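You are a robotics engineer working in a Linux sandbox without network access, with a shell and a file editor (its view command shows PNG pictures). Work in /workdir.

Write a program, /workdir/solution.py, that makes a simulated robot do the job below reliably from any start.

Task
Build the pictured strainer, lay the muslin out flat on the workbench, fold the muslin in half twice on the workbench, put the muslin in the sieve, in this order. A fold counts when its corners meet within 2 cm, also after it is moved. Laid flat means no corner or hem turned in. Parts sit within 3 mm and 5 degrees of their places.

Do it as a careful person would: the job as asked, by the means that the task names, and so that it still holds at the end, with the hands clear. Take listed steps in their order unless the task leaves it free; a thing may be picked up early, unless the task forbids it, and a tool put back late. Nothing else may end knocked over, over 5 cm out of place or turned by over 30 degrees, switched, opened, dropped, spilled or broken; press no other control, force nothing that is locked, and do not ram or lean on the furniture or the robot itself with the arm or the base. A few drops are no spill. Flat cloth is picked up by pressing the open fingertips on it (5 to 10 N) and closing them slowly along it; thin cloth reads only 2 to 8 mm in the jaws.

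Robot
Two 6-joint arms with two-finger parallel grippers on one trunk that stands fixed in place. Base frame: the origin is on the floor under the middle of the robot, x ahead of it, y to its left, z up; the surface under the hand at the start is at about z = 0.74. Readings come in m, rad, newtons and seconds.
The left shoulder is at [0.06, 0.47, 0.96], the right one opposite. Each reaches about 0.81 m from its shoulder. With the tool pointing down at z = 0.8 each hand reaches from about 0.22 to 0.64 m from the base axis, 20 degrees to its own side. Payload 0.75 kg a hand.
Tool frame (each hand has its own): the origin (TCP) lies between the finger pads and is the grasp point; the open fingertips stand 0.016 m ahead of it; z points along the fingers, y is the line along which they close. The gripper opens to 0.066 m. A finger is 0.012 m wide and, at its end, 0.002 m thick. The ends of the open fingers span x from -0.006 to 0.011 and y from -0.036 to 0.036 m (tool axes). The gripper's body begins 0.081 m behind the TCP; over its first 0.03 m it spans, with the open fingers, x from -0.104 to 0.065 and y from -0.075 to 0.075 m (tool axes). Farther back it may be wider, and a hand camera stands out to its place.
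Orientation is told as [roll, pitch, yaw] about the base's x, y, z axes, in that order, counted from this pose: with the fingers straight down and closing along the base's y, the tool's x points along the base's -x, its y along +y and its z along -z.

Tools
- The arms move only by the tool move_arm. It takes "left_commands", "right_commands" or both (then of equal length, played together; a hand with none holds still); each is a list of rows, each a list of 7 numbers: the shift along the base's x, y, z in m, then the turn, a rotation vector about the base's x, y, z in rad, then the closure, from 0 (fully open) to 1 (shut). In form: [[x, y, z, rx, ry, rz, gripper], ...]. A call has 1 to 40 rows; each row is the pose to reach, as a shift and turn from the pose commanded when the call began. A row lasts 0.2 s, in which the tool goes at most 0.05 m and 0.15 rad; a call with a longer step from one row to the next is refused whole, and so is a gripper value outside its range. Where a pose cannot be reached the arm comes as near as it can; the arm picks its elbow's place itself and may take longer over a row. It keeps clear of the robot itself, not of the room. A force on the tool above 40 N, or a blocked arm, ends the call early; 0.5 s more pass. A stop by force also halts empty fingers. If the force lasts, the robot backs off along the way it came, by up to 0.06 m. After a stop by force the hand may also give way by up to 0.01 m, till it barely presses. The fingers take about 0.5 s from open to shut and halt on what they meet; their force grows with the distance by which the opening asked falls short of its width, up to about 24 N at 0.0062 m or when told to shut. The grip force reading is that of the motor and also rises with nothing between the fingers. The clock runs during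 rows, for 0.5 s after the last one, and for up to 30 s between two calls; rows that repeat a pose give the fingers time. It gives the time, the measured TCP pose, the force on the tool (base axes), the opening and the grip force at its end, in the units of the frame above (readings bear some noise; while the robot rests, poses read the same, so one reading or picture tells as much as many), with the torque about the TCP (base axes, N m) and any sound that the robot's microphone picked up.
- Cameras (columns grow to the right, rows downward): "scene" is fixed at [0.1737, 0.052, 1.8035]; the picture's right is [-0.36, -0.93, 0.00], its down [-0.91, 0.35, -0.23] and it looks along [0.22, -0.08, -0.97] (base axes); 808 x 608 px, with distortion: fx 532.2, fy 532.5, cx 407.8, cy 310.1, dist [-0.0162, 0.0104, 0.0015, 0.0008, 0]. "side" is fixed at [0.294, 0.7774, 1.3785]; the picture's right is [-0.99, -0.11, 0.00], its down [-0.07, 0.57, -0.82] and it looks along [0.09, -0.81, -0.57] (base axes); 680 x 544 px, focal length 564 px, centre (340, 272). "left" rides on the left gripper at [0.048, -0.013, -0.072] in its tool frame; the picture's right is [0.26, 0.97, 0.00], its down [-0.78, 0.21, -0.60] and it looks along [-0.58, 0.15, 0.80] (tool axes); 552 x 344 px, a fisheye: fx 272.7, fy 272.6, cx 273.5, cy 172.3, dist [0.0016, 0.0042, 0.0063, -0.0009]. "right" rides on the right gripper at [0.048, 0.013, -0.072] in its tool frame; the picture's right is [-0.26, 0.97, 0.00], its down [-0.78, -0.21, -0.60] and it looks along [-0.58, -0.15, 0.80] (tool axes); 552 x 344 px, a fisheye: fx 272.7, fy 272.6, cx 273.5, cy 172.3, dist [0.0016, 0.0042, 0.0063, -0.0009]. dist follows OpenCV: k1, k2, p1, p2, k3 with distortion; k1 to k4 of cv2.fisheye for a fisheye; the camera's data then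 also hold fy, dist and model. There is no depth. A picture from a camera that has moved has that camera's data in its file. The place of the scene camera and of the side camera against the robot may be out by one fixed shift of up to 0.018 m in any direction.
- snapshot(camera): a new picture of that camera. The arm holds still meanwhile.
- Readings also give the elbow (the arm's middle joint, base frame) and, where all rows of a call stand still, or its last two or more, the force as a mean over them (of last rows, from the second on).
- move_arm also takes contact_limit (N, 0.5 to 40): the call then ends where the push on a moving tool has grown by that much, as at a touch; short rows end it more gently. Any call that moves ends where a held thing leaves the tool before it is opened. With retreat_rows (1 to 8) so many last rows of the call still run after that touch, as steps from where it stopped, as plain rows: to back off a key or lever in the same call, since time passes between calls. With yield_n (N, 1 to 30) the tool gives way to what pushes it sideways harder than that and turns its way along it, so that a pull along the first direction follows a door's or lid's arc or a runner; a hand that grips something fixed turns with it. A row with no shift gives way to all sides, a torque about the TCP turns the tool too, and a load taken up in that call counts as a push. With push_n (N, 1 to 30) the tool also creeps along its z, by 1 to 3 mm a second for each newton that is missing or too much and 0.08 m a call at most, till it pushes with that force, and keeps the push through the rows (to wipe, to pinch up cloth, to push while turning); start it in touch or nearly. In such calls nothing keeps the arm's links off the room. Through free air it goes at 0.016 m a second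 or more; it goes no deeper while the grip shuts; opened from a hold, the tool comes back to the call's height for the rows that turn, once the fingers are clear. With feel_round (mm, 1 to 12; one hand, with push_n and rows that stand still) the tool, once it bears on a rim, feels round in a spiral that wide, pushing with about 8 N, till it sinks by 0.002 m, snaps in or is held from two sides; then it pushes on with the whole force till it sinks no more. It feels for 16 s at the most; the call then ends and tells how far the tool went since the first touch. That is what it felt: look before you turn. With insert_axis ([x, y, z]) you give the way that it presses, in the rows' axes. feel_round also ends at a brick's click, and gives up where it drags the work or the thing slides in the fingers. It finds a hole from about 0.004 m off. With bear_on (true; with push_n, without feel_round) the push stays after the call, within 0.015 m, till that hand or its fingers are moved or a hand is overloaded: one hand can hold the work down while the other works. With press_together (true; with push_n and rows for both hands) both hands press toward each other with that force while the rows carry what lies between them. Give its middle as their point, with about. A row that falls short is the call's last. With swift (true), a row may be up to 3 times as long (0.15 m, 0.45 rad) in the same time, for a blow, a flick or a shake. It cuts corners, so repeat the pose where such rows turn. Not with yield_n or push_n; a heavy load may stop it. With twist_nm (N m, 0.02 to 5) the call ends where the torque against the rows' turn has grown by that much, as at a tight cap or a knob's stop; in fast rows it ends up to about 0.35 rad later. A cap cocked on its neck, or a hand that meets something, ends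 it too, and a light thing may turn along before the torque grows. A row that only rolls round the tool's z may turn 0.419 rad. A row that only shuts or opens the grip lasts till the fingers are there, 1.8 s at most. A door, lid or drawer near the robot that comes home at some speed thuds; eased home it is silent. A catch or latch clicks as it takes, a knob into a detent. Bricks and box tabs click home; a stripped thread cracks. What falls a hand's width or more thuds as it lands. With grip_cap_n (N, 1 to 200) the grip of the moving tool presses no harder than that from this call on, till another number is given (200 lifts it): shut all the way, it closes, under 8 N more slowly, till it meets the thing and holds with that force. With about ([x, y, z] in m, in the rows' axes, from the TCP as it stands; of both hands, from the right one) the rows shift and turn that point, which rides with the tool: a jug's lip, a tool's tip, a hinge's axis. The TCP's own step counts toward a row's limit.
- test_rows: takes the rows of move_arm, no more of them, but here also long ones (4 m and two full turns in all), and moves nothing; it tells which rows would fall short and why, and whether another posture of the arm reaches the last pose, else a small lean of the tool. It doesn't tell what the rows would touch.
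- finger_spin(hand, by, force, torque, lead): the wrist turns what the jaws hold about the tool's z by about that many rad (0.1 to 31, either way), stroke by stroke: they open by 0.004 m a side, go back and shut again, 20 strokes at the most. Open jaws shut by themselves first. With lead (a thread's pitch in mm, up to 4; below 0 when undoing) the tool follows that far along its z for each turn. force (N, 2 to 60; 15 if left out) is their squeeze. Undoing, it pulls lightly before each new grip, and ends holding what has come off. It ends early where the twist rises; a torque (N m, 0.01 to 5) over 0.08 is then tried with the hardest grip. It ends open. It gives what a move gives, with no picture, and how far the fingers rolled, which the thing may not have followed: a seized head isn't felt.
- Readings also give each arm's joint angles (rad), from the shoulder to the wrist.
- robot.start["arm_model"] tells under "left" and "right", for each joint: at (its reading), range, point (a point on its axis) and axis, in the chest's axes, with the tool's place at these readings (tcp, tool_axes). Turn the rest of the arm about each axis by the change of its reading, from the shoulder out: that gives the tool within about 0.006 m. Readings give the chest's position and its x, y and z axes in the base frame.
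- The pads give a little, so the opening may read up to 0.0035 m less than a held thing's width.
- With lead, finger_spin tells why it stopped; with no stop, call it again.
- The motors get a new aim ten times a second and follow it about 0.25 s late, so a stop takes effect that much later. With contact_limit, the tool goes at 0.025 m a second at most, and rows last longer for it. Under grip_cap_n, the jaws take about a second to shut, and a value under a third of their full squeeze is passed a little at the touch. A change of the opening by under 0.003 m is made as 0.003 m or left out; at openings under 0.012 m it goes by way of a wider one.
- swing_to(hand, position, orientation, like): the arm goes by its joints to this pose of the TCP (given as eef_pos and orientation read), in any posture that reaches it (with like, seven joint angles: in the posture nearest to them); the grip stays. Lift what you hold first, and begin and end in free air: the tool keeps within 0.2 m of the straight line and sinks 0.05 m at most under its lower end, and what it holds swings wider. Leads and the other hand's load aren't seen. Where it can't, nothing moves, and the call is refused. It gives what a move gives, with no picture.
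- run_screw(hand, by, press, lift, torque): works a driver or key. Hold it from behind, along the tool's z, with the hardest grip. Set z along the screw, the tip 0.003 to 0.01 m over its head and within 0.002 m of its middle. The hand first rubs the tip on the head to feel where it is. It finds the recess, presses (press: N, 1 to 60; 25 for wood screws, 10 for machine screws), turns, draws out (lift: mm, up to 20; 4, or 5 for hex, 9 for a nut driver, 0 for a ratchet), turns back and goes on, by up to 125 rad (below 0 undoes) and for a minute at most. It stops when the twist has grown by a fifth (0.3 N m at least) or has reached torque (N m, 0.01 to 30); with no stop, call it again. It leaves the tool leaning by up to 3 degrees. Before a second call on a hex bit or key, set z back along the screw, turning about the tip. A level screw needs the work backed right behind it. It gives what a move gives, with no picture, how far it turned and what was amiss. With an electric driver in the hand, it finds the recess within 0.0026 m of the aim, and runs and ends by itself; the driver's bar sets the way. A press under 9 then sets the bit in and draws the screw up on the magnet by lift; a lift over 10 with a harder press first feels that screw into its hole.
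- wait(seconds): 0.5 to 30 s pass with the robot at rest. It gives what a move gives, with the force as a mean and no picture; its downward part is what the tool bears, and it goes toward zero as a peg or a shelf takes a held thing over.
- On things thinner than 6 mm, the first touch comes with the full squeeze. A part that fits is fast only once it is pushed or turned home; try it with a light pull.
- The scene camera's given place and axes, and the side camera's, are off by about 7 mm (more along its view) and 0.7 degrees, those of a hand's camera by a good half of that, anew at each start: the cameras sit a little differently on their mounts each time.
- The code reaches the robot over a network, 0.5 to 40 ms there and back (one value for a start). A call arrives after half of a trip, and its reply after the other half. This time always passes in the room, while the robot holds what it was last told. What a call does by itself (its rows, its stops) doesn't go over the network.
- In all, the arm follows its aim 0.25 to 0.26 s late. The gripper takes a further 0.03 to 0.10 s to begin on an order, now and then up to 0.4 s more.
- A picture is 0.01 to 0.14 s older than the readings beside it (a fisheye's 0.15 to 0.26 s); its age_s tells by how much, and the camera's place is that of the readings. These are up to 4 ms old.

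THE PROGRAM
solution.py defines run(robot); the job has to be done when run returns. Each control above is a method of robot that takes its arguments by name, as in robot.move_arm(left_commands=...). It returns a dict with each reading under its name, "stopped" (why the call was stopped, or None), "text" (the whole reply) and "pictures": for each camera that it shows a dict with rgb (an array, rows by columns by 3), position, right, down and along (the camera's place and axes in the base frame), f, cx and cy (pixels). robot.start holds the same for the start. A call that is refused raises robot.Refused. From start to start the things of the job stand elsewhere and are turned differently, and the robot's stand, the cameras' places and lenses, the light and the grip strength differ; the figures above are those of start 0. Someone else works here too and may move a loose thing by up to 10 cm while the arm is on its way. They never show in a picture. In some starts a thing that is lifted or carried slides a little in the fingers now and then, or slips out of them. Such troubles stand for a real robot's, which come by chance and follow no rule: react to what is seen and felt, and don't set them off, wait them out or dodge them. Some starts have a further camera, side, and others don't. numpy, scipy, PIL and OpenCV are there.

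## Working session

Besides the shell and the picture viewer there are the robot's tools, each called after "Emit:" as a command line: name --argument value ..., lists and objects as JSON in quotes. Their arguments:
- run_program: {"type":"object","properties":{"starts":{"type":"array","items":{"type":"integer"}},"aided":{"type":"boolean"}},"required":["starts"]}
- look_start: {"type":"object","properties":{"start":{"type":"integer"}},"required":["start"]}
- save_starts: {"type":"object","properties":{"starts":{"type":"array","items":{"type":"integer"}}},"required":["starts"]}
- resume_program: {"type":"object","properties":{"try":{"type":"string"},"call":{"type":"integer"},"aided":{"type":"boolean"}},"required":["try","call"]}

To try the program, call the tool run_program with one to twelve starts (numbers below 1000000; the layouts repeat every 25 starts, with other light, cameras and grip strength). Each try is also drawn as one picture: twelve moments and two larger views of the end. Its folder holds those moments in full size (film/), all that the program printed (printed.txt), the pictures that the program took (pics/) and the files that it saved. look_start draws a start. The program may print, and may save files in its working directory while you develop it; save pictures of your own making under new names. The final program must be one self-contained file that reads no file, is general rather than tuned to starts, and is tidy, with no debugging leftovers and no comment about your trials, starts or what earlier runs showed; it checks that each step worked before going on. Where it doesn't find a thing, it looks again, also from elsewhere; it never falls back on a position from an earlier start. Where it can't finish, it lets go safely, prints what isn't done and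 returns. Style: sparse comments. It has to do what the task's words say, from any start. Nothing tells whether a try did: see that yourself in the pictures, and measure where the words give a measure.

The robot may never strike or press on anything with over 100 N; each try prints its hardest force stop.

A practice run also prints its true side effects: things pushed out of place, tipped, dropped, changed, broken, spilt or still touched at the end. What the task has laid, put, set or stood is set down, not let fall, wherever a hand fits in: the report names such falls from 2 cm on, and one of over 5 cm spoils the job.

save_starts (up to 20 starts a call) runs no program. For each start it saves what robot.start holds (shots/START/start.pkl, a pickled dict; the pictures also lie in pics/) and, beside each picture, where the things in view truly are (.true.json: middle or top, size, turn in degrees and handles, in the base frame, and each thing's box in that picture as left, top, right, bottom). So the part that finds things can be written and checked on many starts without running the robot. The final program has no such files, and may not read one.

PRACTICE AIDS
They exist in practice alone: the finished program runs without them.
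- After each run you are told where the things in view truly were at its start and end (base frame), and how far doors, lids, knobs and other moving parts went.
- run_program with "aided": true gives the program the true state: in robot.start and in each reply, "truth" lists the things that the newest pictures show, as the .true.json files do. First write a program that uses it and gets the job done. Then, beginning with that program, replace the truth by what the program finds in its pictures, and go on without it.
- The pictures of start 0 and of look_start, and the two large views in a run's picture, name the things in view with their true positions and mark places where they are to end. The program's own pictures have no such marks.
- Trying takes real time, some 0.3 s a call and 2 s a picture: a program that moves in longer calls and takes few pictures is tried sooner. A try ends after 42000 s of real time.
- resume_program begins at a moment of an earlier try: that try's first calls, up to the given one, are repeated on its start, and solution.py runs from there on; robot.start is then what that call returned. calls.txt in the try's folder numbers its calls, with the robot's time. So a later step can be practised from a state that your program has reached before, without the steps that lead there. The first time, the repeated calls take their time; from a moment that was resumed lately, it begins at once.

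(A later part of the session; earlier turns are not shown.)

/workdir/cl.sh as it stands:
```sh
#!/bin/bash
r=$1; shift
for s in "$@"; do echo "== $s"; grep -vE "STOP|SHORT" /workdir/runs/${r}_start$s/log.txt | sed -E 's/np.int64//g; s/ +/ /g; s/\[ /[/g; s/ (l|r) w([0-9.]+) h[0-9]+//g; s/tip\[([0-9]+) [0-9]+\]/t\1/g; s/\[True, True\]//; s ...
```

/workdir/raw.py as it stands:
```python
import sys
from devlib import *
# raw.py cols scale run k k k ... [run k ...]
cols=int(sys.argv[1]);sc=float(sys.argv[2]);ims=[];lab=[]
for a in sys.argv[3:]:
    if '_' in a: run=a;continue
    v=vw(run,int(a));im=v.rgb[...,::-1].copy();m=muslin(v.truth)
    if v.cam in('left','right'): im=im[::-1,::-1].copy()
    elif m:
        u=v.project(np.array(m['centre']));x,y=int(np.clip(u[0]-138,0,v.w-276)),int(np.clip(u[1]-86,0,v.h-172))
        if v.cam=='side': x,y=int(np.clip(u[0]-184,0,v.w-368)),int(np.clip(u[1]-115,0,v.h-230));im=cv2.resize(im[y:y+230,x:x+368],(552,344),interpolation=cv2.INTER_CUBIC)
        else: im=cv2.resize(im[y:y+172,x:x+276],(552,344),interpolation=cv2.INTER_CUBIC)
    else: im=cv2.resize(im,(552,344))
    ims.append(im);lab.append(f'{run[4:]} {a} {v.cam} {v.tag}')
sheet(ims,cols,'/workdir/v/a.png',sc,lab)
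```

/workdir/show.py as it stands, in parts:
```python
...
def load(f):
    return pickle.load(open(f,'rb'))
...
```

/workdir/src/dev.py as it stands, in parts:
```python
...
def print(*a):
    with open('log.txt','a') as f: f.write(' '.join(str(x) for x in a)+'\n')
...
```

Emit:
run_program --starts '[9,1,4,0,3,7,10,2]' --aided true

```text
start 9: the program ran to its end; ended at 1087 s after 723 calls; force stops 13, the hardest at 55 N; side effects: none; picture: runs/048_start9/film.png
truly, at the start (base frame, m): bamboo leg middle [0.329, 0.134, 0.81], turned 85.0 degrees; bamboo leg middle [0.324, 0.074, 0.81], turned 85.0 degrees; bamboo leg middle [0.318, 0.014, 0.81], turned 85.0 degrees; bamboo leg middle [0.313, -0.046, 0.81], turned 85.0 degrees; sieve middle [0.579, 0.204, 0.772], turned -97.0 degrees; muslin middle [0.324, -0.351, 0.758], its own corners [[0.412, -0.332, 0.745], [0.351, -0.282, 0.741], [0.24, -0.344, 0.743], [0.33, -0.441, 0.74]], 21% lying open; workbench top [0.559, -0.304, 0.74], turned 85.0 degrees; sieve top [0.579, 0.204, 0.772], turned 83.0 degrees; parts board middle [0.451, 0.092, 0.75], turned -95.0 degrees; drip stand middle [0.475, -0.03, 0.771], turned -95.0 degrees; basket middle [0.307, -0.653, 0.765], turned -95.0 degrees; steel platter middle [0.481, -0.669, 0.752], turned -95.0 degrees
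truly, at the end (base frame, m): bamboo leg middle [0.45, 0.109, 0.816], turned 88.0 degrees; bamboo leg middle [0.431, -0.066, 0.816], turned 70.0 degrees; bamboo leg middle [0.606, -0.086, 0.816], turned 61.0 degrees; sieve middle [0.528, 0.011, 0.883], turned -96.0 degrees; muslin middle [0.552, 0.036, 0.899], its own corners [[0.471, 0.075, 0.896], [0.467, 0.062, 0.902], [0.481, 0.061, 0.884], [0.474, 0.064, 0.894]], 22% lying open; workbench top [0.559, -0.304, 0.74], turned 85.0 degrees; sieve top [0.528, 0.011, 0.883], turned 84.0 degrees; basket middle [0.307, -0.653, 0.765], turned -95.0 degrees; parts board middle [0.45, 0.09, 0.75], turned -95.0 degrees; steel platter middle [0.481, -0.669, 0.752], turned -95.0 degrees; drip stand middle [0.528, 0.012, 0.771], turned -96.0 degrees; small balance middle [0.398, -0.877, 0.772], turned -95.0 degrees
truly, parts that move: yellow key slides from 0 (shut) to 2 (open) mm: -0 at the start, -0 to -0 on the way, -0 at the end

start 1: the program ran to its end; ended at 945 s after 544 calls; force stops 0; side effects: none; picture: runs/048_start1/film.png
truly, at the start (base frame, m): bamboo leg middle [0.395, 0.148, 0.81], turned 85.0 degrees; bamboo leg middle [0.391, 0.088, 0.81], turned 85.0 degrees; bamboo leg middle [0.386, 0.028, 0.81], turned 85.0 degrees; bamboo leg middle [0.381, -0.032, 0.81], turned 85.0 degrees; sieve middle [0.58, 0.251, 0.772], turned -92.0 degrees; muslin middle [0.426, -0.311, 0.761], its own corners [[0.517, -0.313, 0.748], [0.454, -0.26, 0.741], [0.347, -0.268, 0.742], [0.426, -0.421, 0.747]], 22% lying open; workbench top [0.63, -0.288, 0.74], turned 85.0 degrees; sieve top [0.58, 0.251, 0.772], turned 88.0 degrees; parts board middle [0.518, 0.108, 0.75], turned -95.0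 degrees; drip stand middle [0.543, -0.015, 0.771], turned -95.0 degrees
truly, at the end (base frame, m): bamboo leg middle [0.693, 0.108, 0.816], turned 136.0 degrees; bamboo leg middle [0.519, 0.13, 0.816], turned 87.0 degrees; bamboo leg middle [0.496, -0.044, 0.816], turned 69.0 degrees; bamboo leg middle [0.671, -0.067, 0.816], turned 61.0 degrees; sieve middle [0.595, 0.031, 0.883], turned -97.0 degrees; muslin middle [0.395, -0.281, 0.742], its own corners [[0.515, -0.427, 0.741], [0.267, -0.381, 0.752], [0.27, -0.137, 0.731], [0.508, -0.181, 0.741]], 92% lying open; workbench top [0.63, -0.288, 0.74], turned 85.0 degrees; sieve top [0.595, 0.031, 0.883], turned 83.0 degrees; basket middle [0.382, -0.639, 0.765], turned -95.0 degrees; parts board middle [0.517, 0.107, 0.75], turned -94.0 degrees; steel platter middle [0.557, -0.653, 0.752], turned -95.0 degrees; drip stand middle [0.595, 0.032, 0.771], turned -97.0 degrees; small balance middle [0.476, -0.862, 0.772], turned -95.0 degrees; yellow key middle [0.395, -0.906, 0.773], slid to -0.0 (shut 0.0, open 0.002)
truly, parts that move: yellow key slides from 0 (shut) to 2 (open) mm: -0 at the start, -0 to -0 on the way, -0 at the end

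start 4: the program ran to its end; ended at 398 s after 318 calls; force stops 3, the hardest at 53 N; side effects: none; picture: runs/048_start4/film.png
truly, at the start (base frame, m): bamboo leg middle [0.324, 0.265, 0.81], turned 93.0 degrees; bamboo leg middle [0.327, 0.205, 0.81], turned 93.0 degrees; bamboo leg middle [0.33, 0.145, 0.81], turned 93.0 degrees; bamboo leg middle [0.333, 0.086, 0.81], turned 93.0 degrees; sieve middle [0.48, 0.363, 0.772], turned -87.0 degrees; muslin middle [0.525, -0.177, 0.761], its own corners [[0.617, -0.199, 0.753], [0.577, -0.119, 0.74], [0.462, -0.1, 0.741], [0.528, -0.247, 0.741]], 23% lying open; workbench top [0.613, -0.136, 0.74], turned 93.0 degrees; sieve top [0.48, 0.363, 0.772], turned 93.0 degrees; drip stand middle [0.491, 0.123, 0.771], turned -87.0 degrees; parts board middle [0.451, 0.241, 0.75], turned -87.0 degrees; leaflet middle [0.779, 0.214, 0.873], turned -76.0 degrees
truly, at the end (base frame, m): bamboo leg middle [0.585, 0.039, 0.816], turned 150.0 degrees; bamboo leg middle [0.409, 0.03, 0.816], turned 86.0 degrees; sieve middle [0.493, 0.122, 0.883], turned -87.0 degrees; muslin middle [0.542, 0.092, 0.889], its own corners [[0.418, 0.165, 0.892], [0.559, -0.002, 0.846], [0.547, 0.005, 0.843], [0.421, 0.169, 0.884]], 41% lying open; workbench top [0.613, -0.136, 0.74], turned 93.0 degrees; sieve top [0.493, 0.122, 0.883], turned 93.0 degrees; basket middle [0.412, -0.516, 0.765], turned -87.0 degrees; parts board middle [0.452, 0.242, 0.75], turned -87.0 degrees; steel platter middle [0.587, -0.508, 0.752], turned -87.0 degrees; drip stand middle [0.493, 0.122, 0.771], turned -87.0 degrees; small balance middle [0.534, -0.726, 0.772], turned -87.0 degrees; yellow key middle [0.459, -0.779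, 0.773], slid to -0.0 (shut 0.0, open 0.002)
truly, parts that move: yellow key slides from 0 (shut) to 2 (open) mm: -0 at the start, -0 to -0 on the way, -0 at the end

start 0: the program ran to its end; ended at 830 s after 467 calls; force stops 0; side effects: none; picture: runs/048_start0/film.png
truly, at the start (base frame, m): bamboo leg middle [0.314, 0.178, 0.81], turned 91.0 degrees; bamboo leg middle [0.315, 0.118, 0.81], turned 91.0 degrees; bamboo leg middle [0.317, 0.058, 0.81], turned 91.0 degrees; bamboo leg middle [0.318, -0.002, 0.81], turned 91.0 degrees; sieve middle [0.529, 0.282, 0.772], turned -100.0 degrees; muslin middle [0.435, -0.242, 0.758], its own corners [[0.53, -0.269, 0.742], [0.497, -0.192, 0.741], [0.368, -0.155, 0.742], [0.414, -0.341, 0.741]], 26% lying open; workbench top [0.593, -0.23, 0.74], turned 91.0 degrees; sieve top [0.529, 0.282, 0.772], turned 80.0 degrees; parts board middle [0.44, 0.151, 0.75], turned -89.0 degrees; drip stand middle [0.478, 0.032, 0.771], turned -89.0 degrees; basket middle [0.384, -0.605, 0.765], turned -89.0 degrees
truly, at the end (base frame, m): bamboo leg middle [0.619, 0.163, 0.816], turned 102.0 degrees; bamboo leg middle [0.443, 0.171, 0.816], turned 94.0 degrees; bamboo leg middle [0.435, -0.005, 0.816], turned 77.0 degrees; bamboo leg middle [0.611, -0.013, 0.816], turned 65.0 degrees; sieve middle [0.528, 0.079, 0.883], turned -92.0 degrees; muslin middle [0.418, -0.27, 0.745], its own corners [[0.293, -0.41, 0.741], [0.305, -0.143, 0.741], [0.529, -0.181, 0.749], [0.493, -0.355, 0.741]], 76% lying open; workbench top [0.593, -0.23, 0.74], turned 91.0 degrees; sieve top [0.528, 0.079, 0.883], turned 88.0 degrees; basket middle [0.384, -0.605, 0.765], turned -89.0 degrees; steel platter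 middle [0.559, -0.601, 0.752], turned -89.0 degrees; parts board middle [0.44, 0.151, 0.75], turned -89.0 degrees; small balance middle [0.501, -0.817, 0.772], turned -89.0 degrees; drip stand middle [0.527, 0.079, 0.771], turned -92.0 degrees; yellow key middle [0.425, -0.869, 0.773], slid to -0.0 (shut 0.0, open 0.002)
truly, parts that move: yellow key slides from 0 (shut) to 2 (open) mm: -0 at the start, -0 to -0 on the way, -0 at the end

start 3: the program ran to its end; ended at 552 s after 380 calls; force stops 0; side effects: none; picture: runs/048_start3/film.png
truly, at the start (base frame, m): bamboo leg middle [0.389, 0.159, 0.81], turned 90.0 degrees; bamboo leg middle [0.389, 0.099, 0.81], turned 90.0 degrees; bamboo leg middle [0.39, 0.039, 0.81], turned 90.0 degrees; bamboo leg middle [0.39, -0.021, 0.81], turned 90.0 degrees; sieve middle [0.617, 0.281, 0.772], turned -86.0 degrees; muslin middle [0.439, -0.291, 0.76], its own corners [[0.523, -0.286, 0.746], [0.464, -0.236, 0.741], [0.362, -0.235, 0.741], [0.435, -0.39, 0.741]], 22% lying open; workbench top [0.66, -0.255, 0.74], turned 90.0 degrees; sieve top [0.617, 0.281, 0.772], turned 94.0 degrees; parts board middle [0.514, 0.13, 0.75], turned -90.0 degrees; drip stand middle [0.55, 0.01, 0.771], turned -90.0 degrees; basket middle [0.442, -0.626, 0.765], turned -90.0 degrees
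truly, at the end (base frame, m): bamboo leg middle [0.509, 0.147, 0.816], turned 97.0 degrees; bamboo leg middle [0.513, -0.029, 0.816], turned 77.0 degrees; bamboo leg middle [0.689, -0.025, 0.816], turned 103.0 degrees; sieve middle [0.599, 0.061, 0.883], turned -88.0 degrees; muslin middle [0.597, 0.023, 0.884], its own corners [[0.527, 0.133, 0.902], [0.536, 0.135, 0.884], [0.538, -0.045, 0.841], [0.547, -0.046, 0.839]], 38% lying open; workbench top [0.66, -0.255, 0.74], turned 90.0 degrees; sieve top [0.599, 0.061, 0.883], turned 92.0 degrees; basket middle [0.442, -0.626, 0.765], turned -90.0 degrees; parts board middle [0.514, 0.128, 0.75], turned -90.0 degrees; steel platter middle [0.617, -0.625, 0.752], turned -90.0 degrees; drip stand middle [0.599, 0.061, 0.771], turned -89.0 degrees; small balance middle [0.555, -0.84, 0.772], turned -90.0 degrees; yellow key middle [0.477, -0.891, 0.773], slid to -0.0 (shut 0.0, open 0.002)
truly, parts that move: yellow key slides from 0 (shut) to 2 (open) mm: -0 at the start, -0 to -0 on the way, -0 at the end

start 7: the program ran to its end; ended at 453 s after 331 calls; force stops 1, the hardest at 49 N; side effects: none; picture: runs/048_start7/film.png
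truly, at the start (base frame, m): bamboo leg middle [0.333, 0.177, 0.81], turned 92.0 degrees; bamboo leg middle [0.335, 0.117, 0.81], turned 92.0 degrees; bamboo leg middle [0.338, 0.057, 0.81], turned 92.0 degrees; bamboo leg middle [0.341, -0.003, 0.81], turned 92.0 degrees; sieve middle [0.527, 0.3, 0.772], turned -179.0 degrees; muslin middle [0.421, -0.257, 0.759], its own corners [[0.503, -0.301, 0.753], [0.475, -0.23, 0.741], [0.354, -0.194, 0.743], [0.378, -0.354, 0.741]], 24% lying open; workbench top [0.62, -0.226, 0.74], turned 92.0 degrees; sieve top [0.527, 0.3, 0.772], turned 1.0 degrees; parts board middle [0.459, 0.152, 0.75], turned -88.0 degrees; drip stand middle [0.499, 0.034, 0.771], turned -88.0 degrees; basket middle [0.417, -0.605, 0.765], turned -88.0 degrees; steel platter middle [0.592, -0.598, 0.752], turned -88.0 degrees
truly, at the end (base frame, m): bamboo leg middle [0.456, 0.175, 0.816], turned 96.0 degrees; bamboo leg middle [0.461, -0.001, 0.816], turned 79.0 degrees; bamboo leg middle [0.636, 0.004, 0.816], turned 39.0 degrees; sieve middle [0.546, 0.089, 0.883], turned -178.0 degrees; muslin middle [0.545, 0.109, 0.888], its own corners [[0.474, 0.15, 0.897], [0.498, 0.164, 0.884], [0.487, 0.161, 0.913], [0.478, 0.157, 0.9]], 26% lying open; workbench top [0.62, -0.226, 0.74], turned 92.0 degrees; sieve top [0.546, 0.089, 0.883], turned 92.0 degrees; basket middle [0.417, -0.605, 0.765], turned -88.0 degrees; parts board middle [0.459, 0.152, 0.75], turned -87.0 degrees; steel platter middle [0.592, -0.598, 0.752], turned -88.0 degrees; drip stand middle [0.546, 0.09, 0.771], turned -88.0 degrees; small balance middle [0.538, -0.815, 0.772], turned -88.0 degrees; yellow key middle [0.462, -0.869, 0.773], slid to -0.0 (shut 0.0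, open 0.002)
truly, parts that move: yellow key slides from 0 (shut) to 2 (open) mm: -0 at the start, -0 to -0 on the way, -0 at the end

start 10: the program ran to its end; ended at 938 s after 710 calls; force stops 8, the hardest at 60 N; side effects: none; picture: runs/048_start10/film.png
truly, at the start (base frame, m): bamboo leg middle [0.309, 0.25, 0.81], turned 92.0 degrees; bamboo leg middle [0.311, 0.19, 0.81], turned 92.0 degrees; bamboo leg middle [0.313, 0.13, 0.81], turned 92.0 degrees; bamboo leg middle [0.315, 0.07, 0.81], turned 92.0 degrees; sieve middle [0.451, 0.341, 0.772], turned -172.0 degrees; muslin middle [0.469, -0.16, 0.757], its own corners [[0.566, -0.152, 0.741], [0.506, -0.091, 0.741], [0.41, -0.083, 0.742], [0.453, -0.269, 0.743]], 27% lying open; workbench top [0.593, -0.155, 0.74], turned 92.0 degrees; sieve top [0.451, 0.341, 0.772], turned 8.0 degrees; drip stand middle [0.474, 0.106, 0.771], turned -88.0 degrees; parts board middle [0.435, 0.224, 0.75], turned -88.0 degrees
truly, at the end (base frame, m): bamboo leg middle [0.567, 0.023, 0.816], turned 149.0 degrees; bamboo leg middle [0.559, 0.199, 0.816], turned 114.0 degrees; bamboo leg middle [0.383, 0.191, 0.816], turned 104.0 degrees; bamboo leg middle [0.391, 0.016, 0.816], turned 84.0 degrees; sieve middle [0.475, 0.107, 0.883], turned -177.0 degrees; muslin middle [0.518, -0.039, 0.752], its own corners [[0.435, -0.068, 0.749], [0.41, -0.027, 0.741], [0.625, -0.023, 0.741], [0.456, -0.023, 0.744]], 27% lying open; workbench top [0.593, -0.155, 0.74], turned 92.0 degrees; sieve top [0.475, 0.107, 0.883], turned 93.0 degrees; basket middle [0.387, -0.533, 0.765], turned -88.0 degrees; parts board middle [0.435, 0.223, 0.75], turned -88.0 degrees; steel platter middle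 [0.562, -0.527, 0.752], turned -88.0 degrees; drip stand middle [0.475, 0.107, 0.771], turned -87.0 degrees; small balance middle [0.507, -0.744, 0.772], turned -88.0 degrees; yellow key middle [0.43, -0.797, 0.773], slid to -0.0 (shut 0.0, open 0.002)
truly, parts that move: yellow key slides from 0 (shut) to 2 (open) mm: -0 at the start, -0 to -0 on the way, -0 at the end

start 2: the program ran to its end; ended at 232 s after 183 calls; force stops 0; side effects: none; picture: runs/048_start2/film.png
truly, at the start (base frame, m): bamboo leg middle [0.392, 0.387, 0.81], turned 87.0 degrees; bamboo leg middle [0.389, 0.327, 0.81], turned 87.0 degrees; bamboo leg middle [0.385, 0.267, 0.81], turned 87.0 degrees; bamboo leg middle [0.382, 0.207, 0.81], turned 87.0 degrees; sieve middle [0.557, 0.467, 0.772], turned -93.0 degrees; muslin middle [0.46, -0.065, 0.761], its own corners [[0.55, -0.058, 0.748], [0.495, -0.015, 0.741], [0.384, -0.01, 0.741], [0.458, -0.168, 0.741]], 22% lying open; workbench top [0.637, -0.043, 0.74], turned 87.0 degrees; sieve top [0.557, 0.467, 0.772], turned 87.0 degrees; parts board middle [0.515, 0.35, 0.75], turned -93.0 degrees; drip stand middle [0.543, 0.228, 0.771], turned -93.0 degrees; basket middle [0.397, -0.4, 0.765], turned -93.0 degrees
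truly, at the end (base frame, m): bamboo leg middle [0.624, 0.138, 0.816], turned 123.0 degrees; bamboo leg middle [0.637, 0.313, 0.816], turned 116.0 degrees; bamboo leg middle [0.448, 0.15, 0.816], turned 92.0 degrees; bamboo leg middle [0.461, 0.326, 0.816], turned 107.0 degrees; sieve middle [0.56, 0.512, 0.772], turned -93.0 degrees; muslin middle [0.46, -0.065, 0.761], its own corners [[0.55, -0.058, 0.748], [0.495, -0.015, 0.741], [0.384, -0.01, 0.741], [0.458, -0.168, 0.741]], 22% lying open; workbench top [0.637, -0.043, 0.74], turned 87.0 degrees; sieve top [0.56, 0.512, 0.772], turned 87.0 degrees; folded yellow t-shirt middle [0.55, 0.799, 0.769], turned -92.0 degrees; folded yellow t-shirt middle [0.567, 0.804, 0.749], turned -95.0 degrees; parts board middle [0.516, 0.35, 0.75], turned -93.0 degrees; yellow t-shirt middle [0.883, 0.803, 0.786], its own corners (two of the hem, then the upper outer ends) [[0.772, 0.798, 0.746], [0.9, 0.821, 0.745], [0.781, 0.689, 0.749], [0.814, 0.868, 0.745]], the middle of its top edge [1.006, 0.763, 0.747], 13% lying open; laundry tub middle [0.891, 0.787, 0.782], turned 87.0 degrees; yellow key middle [0.416, -0.666, 0.773], slid to -0.0 (shut 0.0, open 0.002); drip stand middle [0.542, 0.232, 0.771], turned -94.0 degrees; basket middle [0.397, -0.4, 0.765], turned -93.0 degrees
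truly, parts that move: yellow key slides from 0 (shut) to 2 (open) mm: -0 at the start, -0 to -0 on the way, -0 at the end
```

```bash
cd /workdir && ./cl.sh 048 9 1 4 0 3 7 10 2 | sed -E 's/slide [0-9] //g'; grep -h STOP runs/048*/log.txt | cut -c1-110
```

```text
== 9
built 250;home [-208 -142];strainer 0.74 [50 48] -1
S 268 0.21#96;spread 0;[-11 173];pinch H0 l2.1 t19 s-5 r2.7 t46 s5#102;hang [231 202] f 0 0
S 307 0.34#104;spread 1;pinch T0 l1.7 t30 s108 r1.7 t29 s-5#109;hang [251 218] f -13 6
S 345 0.8 42/16z3 85/89z34 17/1z3 10/19z1 at [-15 -5]#111;[37 5]
S 362 0.92 16/9z1 20/17z1 0/4z3 10/19z1 at [0 -20]#112;[8 20]
S 377 0.89 29/14z1 33/21z1 0/3z3 11/20z1 at [4 2]#113;relay A;pinch H0 l1.7 t16 s1 r1.5 t12 s5#117;hang [233 236] f 14 0
S 410 0.95 0/6z3 13/14z1 0/2z4 10/20z1 at [7 2]#119;[10 -2]
S 425 0.92 11/8z1 8/9z1 0/2z3 10/19z1 at [7 -5]#120;smooth l;smooth r
S 456 0.93 12/7z1 8/10z1 0/3z3 9/18z1 at [7 -5]#121;pinch H0 l0.0 t27 s1 r0.0 t33 s-18#125;pinch H1 l1.3 t6 s1 r2.3 t13 s-18#129;hang [250 251] f -5 0;half [8 0] seen [-25 -10 -21 -281] off [14 -14 5 -1]#131;land [0 1] [0 0];land [0 3] [0 0];land [0 13] [0 -7];held L [2 8] [4 12] R [30 15] [21 5];RAW1 490 L [0 11] R [19 3] z [8 11 3 1]#139;FOLD1 497 L [0 11] R [19 3] z [8 11 3 1]#140;[31 13];IRON1 509 L [2 10] R [13 2] z [10 6 3 1]#142;pinch B0 r1.5 t49 s0#145;lifted r 0.18 left 1.0 [1 18 7 10];pinch B0 r1.5 t50 s0#149;lifted r 0.18 left 1.0 [1 35 8 11];pinch B0 r1.7 t55 s0#153;lifted r 0.18 left 1.0 [1 17 8 11];pinch B0 r1.3 t53 s0#157;lifted r 0.17 left 1.0 [1 29 8 11];pinch B0 r1.7 t55 s0#161;lifted r 0.22 left 1.0 [1 20 8 11];SLIP
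S 569 0.5 129/144z11 129/135z1 2/116z2 5/121z8 at [-117 -45]#164;spread 0;[-19 78];pinch H0 l2.1 t14 s-11 r1.7 t114 s5#170;hang [231 138] f 9 -1
S 609 0.36#172;spread 1;pinch T0 l0.9 t18 s85 r0.0 t25 s-5#177;pinch T1 l1.9 t21 s85 r1.7 t19 s-5#181;hang [253 209] f 17 -2
S 660 0.47#183;spread 2;pinch T0 l2.3 t51 s-5 r2.5 t17 s5#188;hang [201 216] f 12 -1
S 694 0.48#190;spread 3;pinch T0 l1.9 t57 s68 r2.1 t38 s-5#195;hang [250 193] f 11 5;SLIP
S 735 0.55 89/52z25 121/207z23 82/75z6 0/3z13 at [49 90]#197;spread 4;pinch T0 r1.7 t18 s-0#200
S 761 0.42#201;spread 5;pinch H0 l1.9 t30 s12 r2.3 t69 s5#206;hang [219 116] f 15 0
S 792 0.62 92/98z15 112/205z9 47/48z1 0/5z6 at [-35 24]#208;[122 -24]
S 806 0.6 97/105z14 116/207z10 44/46z1 0/2z7 at [79 3]#209;[7 -3]
S 823 0.6 98/107z14 116/207z10 40/43z1 0/2z7 at [88 2]#210;spread 6;[-152 32];pinch T0 l2.5 t27 s91 r1.3 t21 s-5#216;hang [245 225] f -11 -2
S 895 0.28#218;spread 7;pinch T0 l1.9 t24 s18 r6.7 t82 s5#223;hang [215 128] f 6 -1
S 935 0.7 67/23z21 111/192z1 25/36z1 0/4z1 at [-10 39]#225;[113 -39]
S 950 0.93 9/14z13 0/2z1 25/42z1 0/6z1 at [59 -26]#226;[-15 26]
S 966 0.93 11/15z13 0/1z1 20/25z7 0/6z1 at [29 -14]#227;smooth r
S 978 0.94 10/15z13 0/1z1 16/17z7 0/6z1 at [28 -14]#228;pinch H0 l1.5 t11 s18 r2.1 t17 s-18#232;hang [248 228] f -19 1;half [0 10] seen [7 -10 11 -281] off [4 2 16 7]#234;land [-2 6] [2 8];land [-4 9] [2 8];land [-11 7] [2 8];held L [40 -10] [32 -6] R [12 9] [8 -7];RAW1 1003 L [19 -11] R [-5 1] z [4 13 16 1]#242;FOLD1 1011 L [19 -11] R [-5 1] z [4 13 16 1]#247;[13 11];IRON1 1024 L [18 -12] R [-3 3] z [5 13 13 1]#249;pinch B0 r2.1 t53 s0#252;lifted r 0.15 left 0.04 [42 29 4 13];hang [372 138] f 1 -6;stub [6 3];land [0 3];land [0 9];land [-1 21];FOLD2 1046 [9 10] [17 -11] [3 -3] [13 -13] z [4 11 18 24] gap 21 27#259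;[-61 -15];JUTTED 1060 [-50 -6] [16 -11] [4 -3] [12 -14] z [3 11 19 23] gap 19 27#263;seen [-52 -4] [-28 -17];stance [-0.2 0.7 0.2] -4 0.9;scoop 2.5;RAISED 1071 [-31 -46] [1 5] [-1 16] [1 14] z [48 53 65 69] gap 16 25#269;UP 1075 [-7 -72] [1 6] [0 21] [5 23] z [371 375 382 383] gap 23 26#270;DOWN 1082 [203 229] [-2 1] [-7 5] [-7 2] z [153 160 176 178] gap 8 26#273;END 1087 [-51 44] [-7 2] [-11 13] [-14 0] z [144 154 156 162] gap 17 23#274;
== 1
built 275;home [-216 -142];strainer 0.69 [51 51] -3
S 293 0.22#97;spread 0;[-52 122];pinch H0 l2.3 t17 s-5 r2.3 t7 s5#103;hang [238 276] f 22 -3
S 328 0.59 88/28z5 130/270z1 29/2z1 5/6z8 at [17 38]#105;[128 -38]
S 343 0.69 64/5z8 119/257z1 13/4z1 10/13z8 at [149 -14]#106;[-12 14]
S 360 0.69 65/4z8 119/259z1 12/4z1 10/11z8 at [134 -2]#107;spread 1;[-128 16];[2 -1];pinch T0 l1.7 t26 s108 r2.0 t21 s-5#114;hang [257 240] f 16 5;SLIP
S 429 0.24#116;spread 2;pinch T0 l1.7 t17 s18 r3.6 t60 s5#121;hang [238 218] f 10 0
S 458 0.48#123;spread 3;pinch T0 l1.7 t25 s5 r7.9 t18 s-5#128;SLIP
S 493 0.25#129;spread 4;pinch T0 r2.6 t37 s-0#132
S 524 0.35#133;spread 5;pinch H0 l2.0 t15 s-3 r1.7 t17 s5#138;SLIP
S 555 0.29#139;spread 6;[1 9];pinch T0 l2.0 t14 s108 r2.3 t41 s-5#145;hang [202 159] f 22 -4
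S 597 0.33#147;spread 7;pinch T0 l1.7 t27 s18 r2.3 t29 s5#152;hang [218 183] f 24 -3
S 636 0.36#154;spread 8;pinch T0 l1.7 t19 s108 r1.7 t36 s-5#159;hang [246 195] f 12 -1
S 673 0.79 56/33z37 84/111z25 0/4z11 11/6z17 at [-14 20]#161;[69 -20]
S 689 0.88 19/5z4 40/33z1 11/5z3 10/6z16 at [12 -41]#162;[-4 41]
S 704 0.82 31/3z5 68/68z1 40/23z1 13/9z16 at [-31 -41]#163;spread 9;pinch T0 r0.0 t27 s0#166;pinch T1 r1.7 t16 s0#168
S 738 0.39#169;spread 10;pinch H0 l7.9 t29 s-5 r2.6 t20 s5#174;hang [234 241] f 23 -2
S 765 0.44#176;spread 11;[-9 6];pinch T0 l0.0 t39 s39 r1.7 t14 s-5#182;pinch T1 l2.3 t30 s39#184;hang [158 208] f 13 8
S 820 0.68 93/111z1 93/119z4 17/16z11 36/53z1 at [-78 -2]#186;[86 2]
S 835 0.86 26/1z1 29/33z19 0/8z9 42/61z2 at [9 -4]#187;[-1 4]
S 851 0.89 11/5z1 19/30z19 0/6z9 36/55z2 at [-3 -17]#188;relay A;pinch H0 l0.0 t28 s7 r2.0 t12 s5#192;pinch H1 l2.0 t9 s7#194;hang [218 239] f 19 -1
S 886 0.88 39/14z12 49/53z13 0/5z9 21/36z8 at [-4 -16]#196;[17 16]
S 901 0.91 0/8z8 17/36z15 0/4z9 31/44z10 at [-6 -20]#197;relay B;pinch H0 l2.0 t22 s108 r2.6 t6 s-5#201;hang [219 222] f 19 2
S 931 0.74 2/28z37 0/39z12 87/105z1 75/74z1 at [7 -19]#203;[1 19];FAIL Failure('the muslin does not lie flat') [('run', 2379), ('flatten', 2079)];
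== 4
built 227;home [-192 -182]
S 230 0.23#91;spread 0;[-154 47];pinch H0 l1.7 t8 s-5 r2.4 t18 s5#97;hang [235 164] f 7 1
S 271 0.79 47/11z2 93/111z8 0/4z1 3/5z1 at [11 15]#99;[62 -15]
S 287 0.96 0/5z5 0/2z5 0/5z1 4/5z1 at [60 -2]#100;pinch H0 l1.7 t9 s-108 r1.7 t13 s5#104;hang [246 263] f 0 1;half [9 4] seen [21 38 -15 -231] off [14 -6 9 -2]#106;land [0 3] [3 0];land [2 3] [3 -1];land [3 2] [3 -1];held L [-7 -20] [-14 -18] R [14 11] [19 4];RAW1 317 L [-14 -11] R [6 3] z [7 17 10 1]#114;FOLD1 326 L [-14 -11] R [6 3] z [7 17 10 1]#119;[-10 -38];IRON1 339 L [-12 -7] R [6 3] z [7 15 10 1]#121;pinch B0 r2.2 t55 s0#124;lifted r 0.09 left 0.0 [36 7 15 36];hang [399 128] f 2 -6;stub [0 4];land [0 2];land [0 4];land [0 4];FOLD2 361 [22 -8] [-9 -3] [-5 5] [-8 2] z [4 11 12 12] gap 9 12#131;[-83 1];JUTTED 372 [-58 -8] [-9 -1] [-4 7] [-6 4] z [-5 -9 -6 -5] gap 9 10#134;seen [-72 0] [-32 -51];stance [0. 0.6 0. ] 7 -1.2;scoop 8.9;RAISED 382 [-41 -34] [-12 -1] [-4 0] [-16 5] z [44 44 39 57] gap 16 22#140;UP 386 [-86 -58] [-12 6] [63 3] [64 10] z [133 140 376 399] gap 76 274#141;DOWN 393 [260 55] [-13 7] [-114 172] [-129 165] z [107 104 150 167] gap 209 218#144;END 398 [61 -126] [-12 7] [-131 176] [-134 172] z [106 103 144 152] gap 220 223#145;
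== 0
built 220;home [-196 -162];strainer 0.71 [53 52] -4
S 238 0.26#79;spread 0;[-75 33];pinch H0 l2.2 t30 s7 r2.2 t33 s5#85;hang [235 206] f 7 3;SLIP
S 286 0.26#87;spread 1;pinch T0 l2.5 t28 s68 r1.8 t12 s-5#92;hang [186 245] f 18 -3
S 322 0.47#94;spread 2;pinch T0 l1.8 t33 s-108 r0.0 t25 s5#99;pinch T1 r2.9 t24 s5#101;hang [227 247] f 13 -1
S 364 0.62 69/16z2 121/220z7 57/96z5 0/12z4 at [18 36]#103;[129 -36]
S 378 0.63 71/28z1 119/219z4 52/88z2 0/10z5 at [150 6]#104;[8 -6]
S 394 0.66 70/31z1 115/214z6 40/77z1 0/11z4 at [161 1]#105;spread 3;[-137 35];pinch T0 l1.8 t30 s108 r1.4 t13 s-5#111;SLIP
S 448 0.27#112;spread 4;pinch T0 r6.8 t34 s0#115
S 472 0.23#116;spread 5;pinch H0 l2.9 t72 s-5 r0.0 t55 s5#121;pinch H1 r1.8 t50 s5#123;hang [132 227] f 18 1
S 505 0.29#125;spread 6;pinch T0 l1.8 t68 s68 r1.8 t23 s-5#130;SLIP
S 545 0.36#131;spread 7;pinch T0 l2.2 t22 s-5 r2.9 t92 s5#136;hang [232 257] f 12 -2
S 570 0.53 92/52z4 124/251z8 74/105z1 5/7z2 at [-33 36]#138;spread 8;pinch T0 l3.6 t20 s56 r1.4 t22 s-5#143;hang [216 246] f 17 -1
S 608 0.61 100/86z29 64/19z9 4/9z12 100/110z1 at [-74 -10]#145;[82 10]
S 623 0.7 76/42z14 11/13z9 4/11z11 101/109z1 at [4 3]#146;[4 -3]
S 640 0.71 74/42z13 7/13z8 3/12z11 100/107z1 at [2 -6]#147;relay A;pinch H0 l2.2 t21 s1 r2.2 t2 s5#151;hang [230 245] f 15 1
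S 667 0.8 63/42z12 2/14z3 24/19z12 69/72z5 at [-34 6]#153;[42 -6]
S 684 0.82 56/18z8 1/14z6 1/13z12 64/48z1 at [3 7]#154;[5 -7]
S 700 0.82 56/16z14 3/13z6 4/14z12 63/49z1 at [-3 -10]#155;relay B;pinch H0 l1.8 t13 s79 r3.6 t16 s-5#159;hang [239 212] f 16 5
S 730 0.75 74/76z18 70/82z12 41/53z1 3/14z12 at [-38 -12]#161;[46 12]
S 746 0.9 18/9z1 0/14z1 51/62z1 2/14z12 at [-3 -5]#162;relay A;pinch H0 l2.2 t22 s-5 r1.4 t2 s5#166;hang [232 240] f 18 2
S 774 0.93 19/16z1 4/8z1 8/14z1 6/12z12 at [-18 7]#168;[26 -7]
S 789 0.91 11/6z1 0/11z1 49/62z1 3/13z12 at [1 -3]#169;spread 9;pinch T0 r2.2 t24 s0#172
S 813 0.73 12/7z1 35/18z1 93/107z1 64/33z1 at [92 40]#173;[-39 -40];FAIL Failure('the muslin does not lie flat') [('run', 2379), ('flatten', 2079)];
== 3
built 245;home [-216 -142];strainer 0.49 [49 49] 1
S 263 0.22#89;spread 0;[-37 104];pinch H0 l1.8 t15 s-5 r1.8 t6 s5#95;hang [232 209] f 14 7
S 301 0.69 96/121z5 87/63z1 0/7z1 49/43z9 at [-29 8]#97;[67 -8]
S 315 0.71 83/98z4 89/76z1 0/8z1 26/21z11 at [30 7]#98;[27 -7]
S 330 0.69 87/95z4 97/82z1 11/6z1 19/14z11 at [40 1]#99;spread 1;[-50 88];pinch T0 l2.1 t19 s79 r1.8 t17 s-5#105;hang [234 238] f 14 3
S 377 0.97 0/10z0 0/4z11 0/5z1 14/24z1 at [-20 3]#107;[28 -3]
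S 391 0.96 3/7z1 4/3z1 0/6z1 13/23z1 at [4 13]#108;smooth r
S 410 0.96 3/7z1 3/3z1 0/5z1 12/22z1 at [5 13]#109;pinch H0 l1.8 t12 s7 r1.4 t15 s5#113;hang [233 260] f 20 0;half [7 14] seen [12 16 -6 -254] off [24 -14 1 1]#115;land [0 0] [3 2];land [1 2] [3 1];land [-2 6] [1 0];held L [3 3] [3 12] R [23 12] [23 5];RAW1 436 L [-2 0] R [3 4] z [12 15 3 1]#123;smooth l r;FOLD1 459 L [-4 -1] R [3 2] z [11 13 2 1]#128;[8 -19];IRON1 472 L [-3 -2] R [4 3] z [11 13 2 1]#130;pinch B0 r1.8 t60 s0#133;lifted r 0.09 left 1.0 [1 22 12 12];pinch B0 r2.1 t62 s0#137;lifted r 0.1 left 0.92 [48 52 11 12];pinch B0 r1.8 t56 s0#141;lifted r 0.1 left 0.28 [58 66 11 12];hang [401 127] f -10 -3;stub [-8 0];land [0 3];land [0 3];land [0 3];FOLD2 514 [15 -54] [-2 -3] [-13 88] [-21 74] z [1 2 4 3] gap 92 92#148;[-38 -21];JUTTED 525 [-23 -79] [-2 -3] [-13 89] [-21 73] z [1 1 -7 -7] gap 93 93#151;seen [-49 -3] [-33 -25];stance [0.4 0.7 0. ] 7 -1.6;scoop 2.1;RAISED 536 [-22 -75] [-3 -1] [18 46] [-4 48] z [7 8 42 74] gap 51 83#157;UP 540 [-32 -31] [-3 14] [47 -22] [36 -5] z [163 170 358 391] gap 62 231#158;DOWN 547 [212 82] [-10 2] [3 170] [-6 154] z [100 101 153 182] gap 170 178#161;END 552 [-52 -107] [-9 1] [-11 181] [-20 179] z [99 101 144 162] gap 181 191#162;
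== 7
built 231;home [-208 -150];strainer 0.63 [51 55] -1
S 249 0.24#85;spread 0;[-60 73];pinch H0 l2.5 t10 s-5 r1.9 t25 s5#91;hang [225 230] f 14 5
S 285 0.88 19/12z8 34/35z1 0/4z1 35/30z9 at [-1 22]#93;[30 -22]
S 300 0.95 9/8z10 10/15z1 0/2z1 6/10z10 at [-5 -25]#94;smooth l;smooth r
S 323 0.94 10/7z8 4/13z1 0/1z1 8/12z10 at [-2 -23]#95;pinch H0 l0.0 t26 s-5 r1.6 t12 s5#99;pinch H1 l2.0 t10 s1#101;hang [231 264] f -2 1;half [2 0] seen [15 17 -18 -253] off [8 3 1 6]#103;land [3 5] [3 3];land [3 7] [3 2];land [3 7] [3 2];held L [19 -20] [18 -17] R [25 7] [23 5];RAW1 358 L [2 -21] R [1 7] z [1 14 7 1]#111;smooth l r;FOLD1 377 L [-4 -11] R [0 7] z [1 14 6 1]#116;[10 -20];IRON1 391 L [0 -10] R [2 8] z [1 13 6 1]#118;pinch B0 r1.9 t61 s0#121;lifted r 0.11 left 0.01 [41 1 15 38];hang [374 138] f 1 -5;stub [0 -1];land [0 2];land [1 10];land [2 22];FOLD2 414 [39 18] [1 -7] [0 -6] [-1 -7] z [1 13 14 14] gap 7 15#128;[-91 -17];JUTTED 426 [-38 5] [-10 3] [-11 -3] [-13 -5] z [-13 2 -4 -5] gap 14 18#131;seen [-52 5] [-28 -58];stance [0.1 0.6 0. ] 7 -1.2;scoop 3.2;RAISED 436 [-17 -25] [-21 8] [-24 3] [-27 0] z [48 72 64 64] gap 27 33#137;UP 440 [0 -41] [-10 17] [-15 8] [-16 5] z [373 399 397 399] gap 19 32#138;DOWN 448 [228 257] [-18 -10] [-22 -10] [-25 -14] z [166 192 184 181] gap 28 33#141;END 453 [-44 76] [-11 -2] [-20 -6] [-25 -13] z [144 173 160 157] gap 28 31#142;
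== 10
built 223;home [-188 -182]
S 228 0.27#82;spread 0;[-108 22];pinch H0 l6.0 t12 s-5 r1.5 t17 s5#89;hang [252 253] f 17 -4
S 272 0.98 10/3z1 0/4z9 0/11z1 2/13z17 at [5 0]#92;[3 0]
S 289 0.95 7/2z1 2/6z5 0/11z1 1/15z17 at [4 4]#94;pinch H0 l1.9 t6 s-5 r1.8 t19 s5#98;hang [236 249] f -7 2;half [1 0] seen [25 0 27 -273] off [3 2 -3 4]#100;land [0 3] [-5 3];land [-1 5] [-6 4];land [-1 4] [-6 4];held L [14 -8] [12 -2] R [12 15] [14 15];RAW1 314 L [3 4] R [-17 19] z [1 3 11 4]#108;smooth r;FOLD1 337 L [3 4] R [-16 18] z [1 3 10 1]#113;[-11 -9];IRON1 352 L [0 3] R [-13 17] z [1 2 9 1]#116;pinch B0 r1.8 t55 s0#120;lifted r 0.1 left 1.0 [1 1 4 36];pinch B0 r1.6 t51 s0#124;lifted r 0.1 left 0.4 [25 1 4 27];pinch B0 r2.2 t44 s29#128;lifted r 0.1 left 0.38 [40 1 3 40];pinch B0 r0.0 t53 s57#132;pinch B1 r0.0 t49 s57#134;SLIP
S 410 0.49 129/140z3 111/130z12 0/120z1 7/119z1 at [-141 -64]#136;spread 0;pinch H0 l1.9 t14 s-5 r1.6 t19 s5#142;hang [236 252] f 16 -4
S 441 0.98 11/5z2 0/6z19 0/4z1 0/7z13 at [-5 3]#145;[13 -3]
S 459 0.97 12/3z2 0/4z6 0/8z1 0/8z13 at [6 3]#147
S 460 0.97 11/1z2 0/6z6 0/5z1 0/8z13 at [8 2]#149;pinch H0 l2.2 t9 s-5 r1.6 t15 s5#153;hang [241 250] f -4 2;half [0 0] seen [16 -1 19 -275] off [2 -1 0 2]#155;land [0 0] [-2 1];land [0 1] [-2 2];land [1 0] [-1 2];held L [19 -12] [18 -6] R [17 15] [18 21];RAW1 486 L [-2 -2] R [-3 15] z [1 6 11 2]#163;smooth r;FOLD1 508 L [-2 -2] R [-6 9] z [1 6 6 2]#168;[0 -3];IRON1 524 L [0 -2] R [-1 9] z [1 6 6 1]#171;pinch B0 r2.2 t63 s0#175;lifted r 0.1 left 0.17 [35 1 6 32];hang [405 142] f -9 -7;stub [3 -1];land [0 -2];land [0 0];land [0 0];FOLD2 547 [17 -15] [-4 -2] [-7 -4] [-3 2] z [1 4 6 8] gap 8 9#182;[-81 8];JUTTED 560 [-63 -9] [-4 -3] [-8 -4] [-4 2] z [-4 -4 2 4] gap 9 11#186;seen [-70 -10] [-26 -16];[-6 10];JUTTED 570 [-61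 2] [-4 -2] [-13 -2] [-9 2] z [-11 -10 -2 0] gap 13 16#188;seen [-74 2] [-30 -19];stance [0. 0.6 0. ] 4 -0.8;scoop 0.0;RAISED 585 [-61 2] [-4 -2] [-13 -2] [-9 2] z [-11 -10 -2 0] gap 13 16#194;SLIP
S 597 0.26#196;spread 0;pinch H0 l0.0 t39 s-5 r1.1 t131 s5#201;pinch H1 l1.6 t21 s-5 r0.0 t130 s5#205;pinch H2 r0.0 t124 s11#207;SLIP
S 642 0.26#209;spread 1;pinch T0 l0.0 t28 s56 r0.0 t153 s-5#214;pinch T1 l1.9 t23 s56 r1.9 t134 s-5#218;SLIP
S 687 0.26#220;spread 2;pinch T0 l0.0 t46 s-5 r1.3 t34 s5#225;pinch T1 l2.2 t46 s-5#227;hang [137 243] f 10 5
S 725 0.27#230;spread 3;pinch T0 l0.0 t34 s39 r1.6 t20 s-5#235;pinch T1 l1.6 t39 s45#237;hang [135 231] f 16 2
S 769 0.74 84/130z2 65/45z1 0/7z3 35/33z13 at [-67 -21]#240;[75 21]
S 786 0.94 3/9z2 11/8z8 0/12z3 1/12z14 at [5 -7]#242;smooth r
S 800 0.94 4/10z2 9/6z9 0/12z3 1/13z14 at [6 -6]#244;pinch H0 l1.8 t7 s-5 r1.8 t10 s5#248;hang [237 243] f -3 5;half [1 0] seen [27 0 29 -272] off [3 7 0 7]#250;land [1 6] [-5 6];land [2 6] [-5 6];land [1 6] [-7 6];held L [15 -18] [12 -13] R [25 16] [18 17];RAW1 825 L [1 -9] R [8 12] z [1 2 2 1]#258;smooth r;FOLD1 848 L [1 -9] R [11 9] z [1 2 2 1]#263;[-15 -10];IRON1 863 L [-2 -7] R [5 9] z [1 3 7 1]#266;pinch B0 r2.2 t56 s0#270;lifted r 0.1 left 0.0 [33 1 4 29];hang [405 135] f -8 -5;stub [0 -3];land [0 0];land [0 3];land [-1 6];FOLD2 886 [14 -9] [-4 -4] [3 -10] [4 -10] z [1 1 15 28] gap 11 29#277;[-79 5];JUTTED 899 [-61 -2] [-3 -4] [2 -9] [3 -10] z [-2 -3 13 26] gap 10 30#281;seen [-70 -4] [-26 -17];[-6 4];JUTTED 909 [-62 -1] [-2 -4] [1 -9] [1 -9] z [-4 -6 12 24] gap 9 31#283;seen [-72 -3] [-28 -19];stance [0. 0.6 0. ] 5 -0.8;scoop 1.3;RAISED 922 [-59 5] [-2 -3] [7 -13] [21 -24] z [0 -1 17 64] gap 32 72#289;UP 926 [-28 23] [-39 -102] [22 -44] [21 -60] z [151 12 119 383] gap 110 378#290;DOWN 933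 [120 52] [198 -3] [66 14] [29 169] z [77 14 81 171] gap 241 287#293;END 938 [-71 -131] [215 -5] [46 2] [23 -42] z [1 1 4 9] gap 215 215#294;
== 2
FAIL the sieve is not on the legs;
   STOP 269.6 lead<draw<lay<spread<flatten in row 9 (left hand): the held thing left th
   STOP 330.2 stroke<pinch<take<take_edge< in row 6 (right hand): the held thing left t
   STOP 339.2 stroke<pinch<take<take_edge< in row 5 (right hand): the held thing left t
   STOP 516.0 stroke<pinch<take<take_edge< in row 7 (right hand): the held thing left t
   STOP 528.6 lead<hoist<lay<spread<flatte in row 18 (left hand): the held thing left t
   STOP 578.6 stroke<pinch<take<take_edge< in row 5 (right hand): the held thing left t
   STOP 808.4 put_down<flatten<_run_code<_ in row 8 (right hand): the held thing left t
   STOP 235.7 mount_sieve<sieve<_run_code< in row 5 (left hand): the held thing left th
   STOP 392.5 stroke<pinch<take<take_edge< in row 7 (right hand): the held thing left t
   STOP 411.1 lead<draw<lay<spread<flatten in row 11 (right hand): the held thing left 
   STOP 436.6 stroke<pinch<take<take_edge< in row 5 (left hand): the held thing left th
   STOP 477.1 lead<hoist<lay<spread<flatte in row 16 (right hand): the held thing left 
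   STOP 537.0 lead<hoist<lay<spread<flatte in row 12 (left hand): the held thing left t
   STOP 573.5 stroke<pinch<take<take_edge< in row 8 (right hand): the held thing left t
   STOP 609.5 stroke<pinch<take<take_edge< in row 2 (left hand): the held thing left th
   STOP 616.5 stroke<pinch<take<take_edge< in row 2 (right hand): the force on the tool
   STOP 617.5 stroke<pinch<take<take_edge< in row 3 (right hand): the force on the tool
   STOP 618.5 stroke<pinch<take<take_edge< in row 3 (right hand): the force on the tool
   STOP 619.5 stroke<pinch<take<take_edge< in row 1 (right hand): the force on the tool
   STOP 626.0 stroke<pinch<take<take_edge< in row 5 (right hand): the force on the tool
   STOP 627.0 stroke<pinch<take<take_edge< in row 3 (right hand): the force on the tool
   STOP 628.0 stroke<pinch<take<take_edge< in row 3 (right hand): the force on the tool
   STOP 628.9 stroke<pinch<take<take_edge< in row 1 (right hand): the force on the tool
   STOP 651.7 stroke<pinch<take<take_edge< in row 6 (right hand): the held thing left t
   STOP 655.7 stroke<pinch<take<take_edge< in row 2 (right hand): the held thing left t
   STOP 669.5 lead<hoist<lay<spread<flatte in row 14 (left hand): the held thing left t
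   STOP 206.7 mount_sieve<sieve<_run_code< in row 9 (left hand): the held thing left th
   STOP 344.4 stroke<pinch<take<take_stack in row 5 (right hand): the force on the tool
   STOP 345.5 stroke<pinch<take<take_stack in row 3 (right hand): the force on the tool
   STOP 377.8 scoop<_run_code<_run_module_ in row 7 (left hand): the force on the tool 
   STOP 335.1 stroke<pinch<take<take_edge< in row 2 (left hand): the held thing left th
   STOP 396.9 stroke<pinch<take<take_stack in row 6 (right hand): the force on the tool
   STOP 467.5 stroke<pinch<take<take_edge< in row 2 (left hand): the held thing left th
   STOP 514.5 stroke<pinch<take<take_stack in row 5 (right hand): the force on the tool
   STOP 525.6 stroke<pinch<take<take_stack in row 5 (right hand): the force on the tool
   STOP 526.8 stroke<pinch<take<take_stack in row 4 (right hand): the force on the tool
   STOP 527.9 stroke<pinch<take<take_stack in row 3 (right hand): the force on the tool
   STOP 536.5 stroke<pinch<take<take_stack in row 5 (right hand): the force on the tool
   STOP 537.6 stroke<pinch<take<take_stack in row 3 (right hand): the force on the tool
   STOP 538.8 stroke<pinch<take<take_stack in row 4 (right hand): the force on the tool
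   STOP 547.4 stroke<pinch<take<take_stack in row 5 (right hand): the force on the tool
   STOP 548.7 stroke<pinch<take<take_stack in row 3 (right hand): the force on the tool
   STOP 558.7 stroke<pinch<take<take_stack in row 5 (right hand): the force on the tool
   STOP 559.8 stroke<pinch<take<take_stack in row 3 (right hand): the force on the tool
   STOP 560.9 stroke<pinch<take<take_stack in row 3 (right hand): the force on the tool
   STOP 633.9 stroke<pinch<take<take_edge< in row 6 (right hand): the held thing left t
   STOP 726.6 lead<draw<lay<spread<flatten in row 17 (right hand): the held thing left 
   STOP 1029.8 stroke<pinch<take<take_stack in row 6 (right hand): the force on the tool
```

```bash
cd /workdir
python3 - <<'E'
import pickle,glob
for s,a,b in ((4,134,145),(7,131,142),(10,188,194)):
    print(s,[(k,)+tuple(pickle.load(open(f'/workdir/runs/048_start{s}/snap{k:03d}.pkl','rb'))[:2]) for k in range(a,b+1) if k<a+7])
E
python3 raw.py 4 0.72 048_start4 134 136 138 139 048_start7 131 133 135 142 048_start10 188 189 190 192
```

```text
4 [(134, 'scene', 'jutted'), (135, 'left', 'low'), (136, 'left', 'low'), (137, 'side', 'low'), (138, 'left', 'pinched'), (139, 'left', 'lifted'), (140, 'scene', 'raised')]
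7 [(131, 'scene', 'jutted'), (132, 'left', 'low'), (133, 'left', 'low'), (134, 'side', 'low'), (135, 'left', 'pinched'), (136, 'left', 'lifted'), (137, 'scene', 'raised')]
10 [(188, 'scene', 'jutted'), (189, 'left', 'low'), (190, 'left', 'low'), (191, 'side', 'low'), (192, 'left', 'pinched'), (193, 'left', 'lifted'), (194, 'scene', 'raised')]
```

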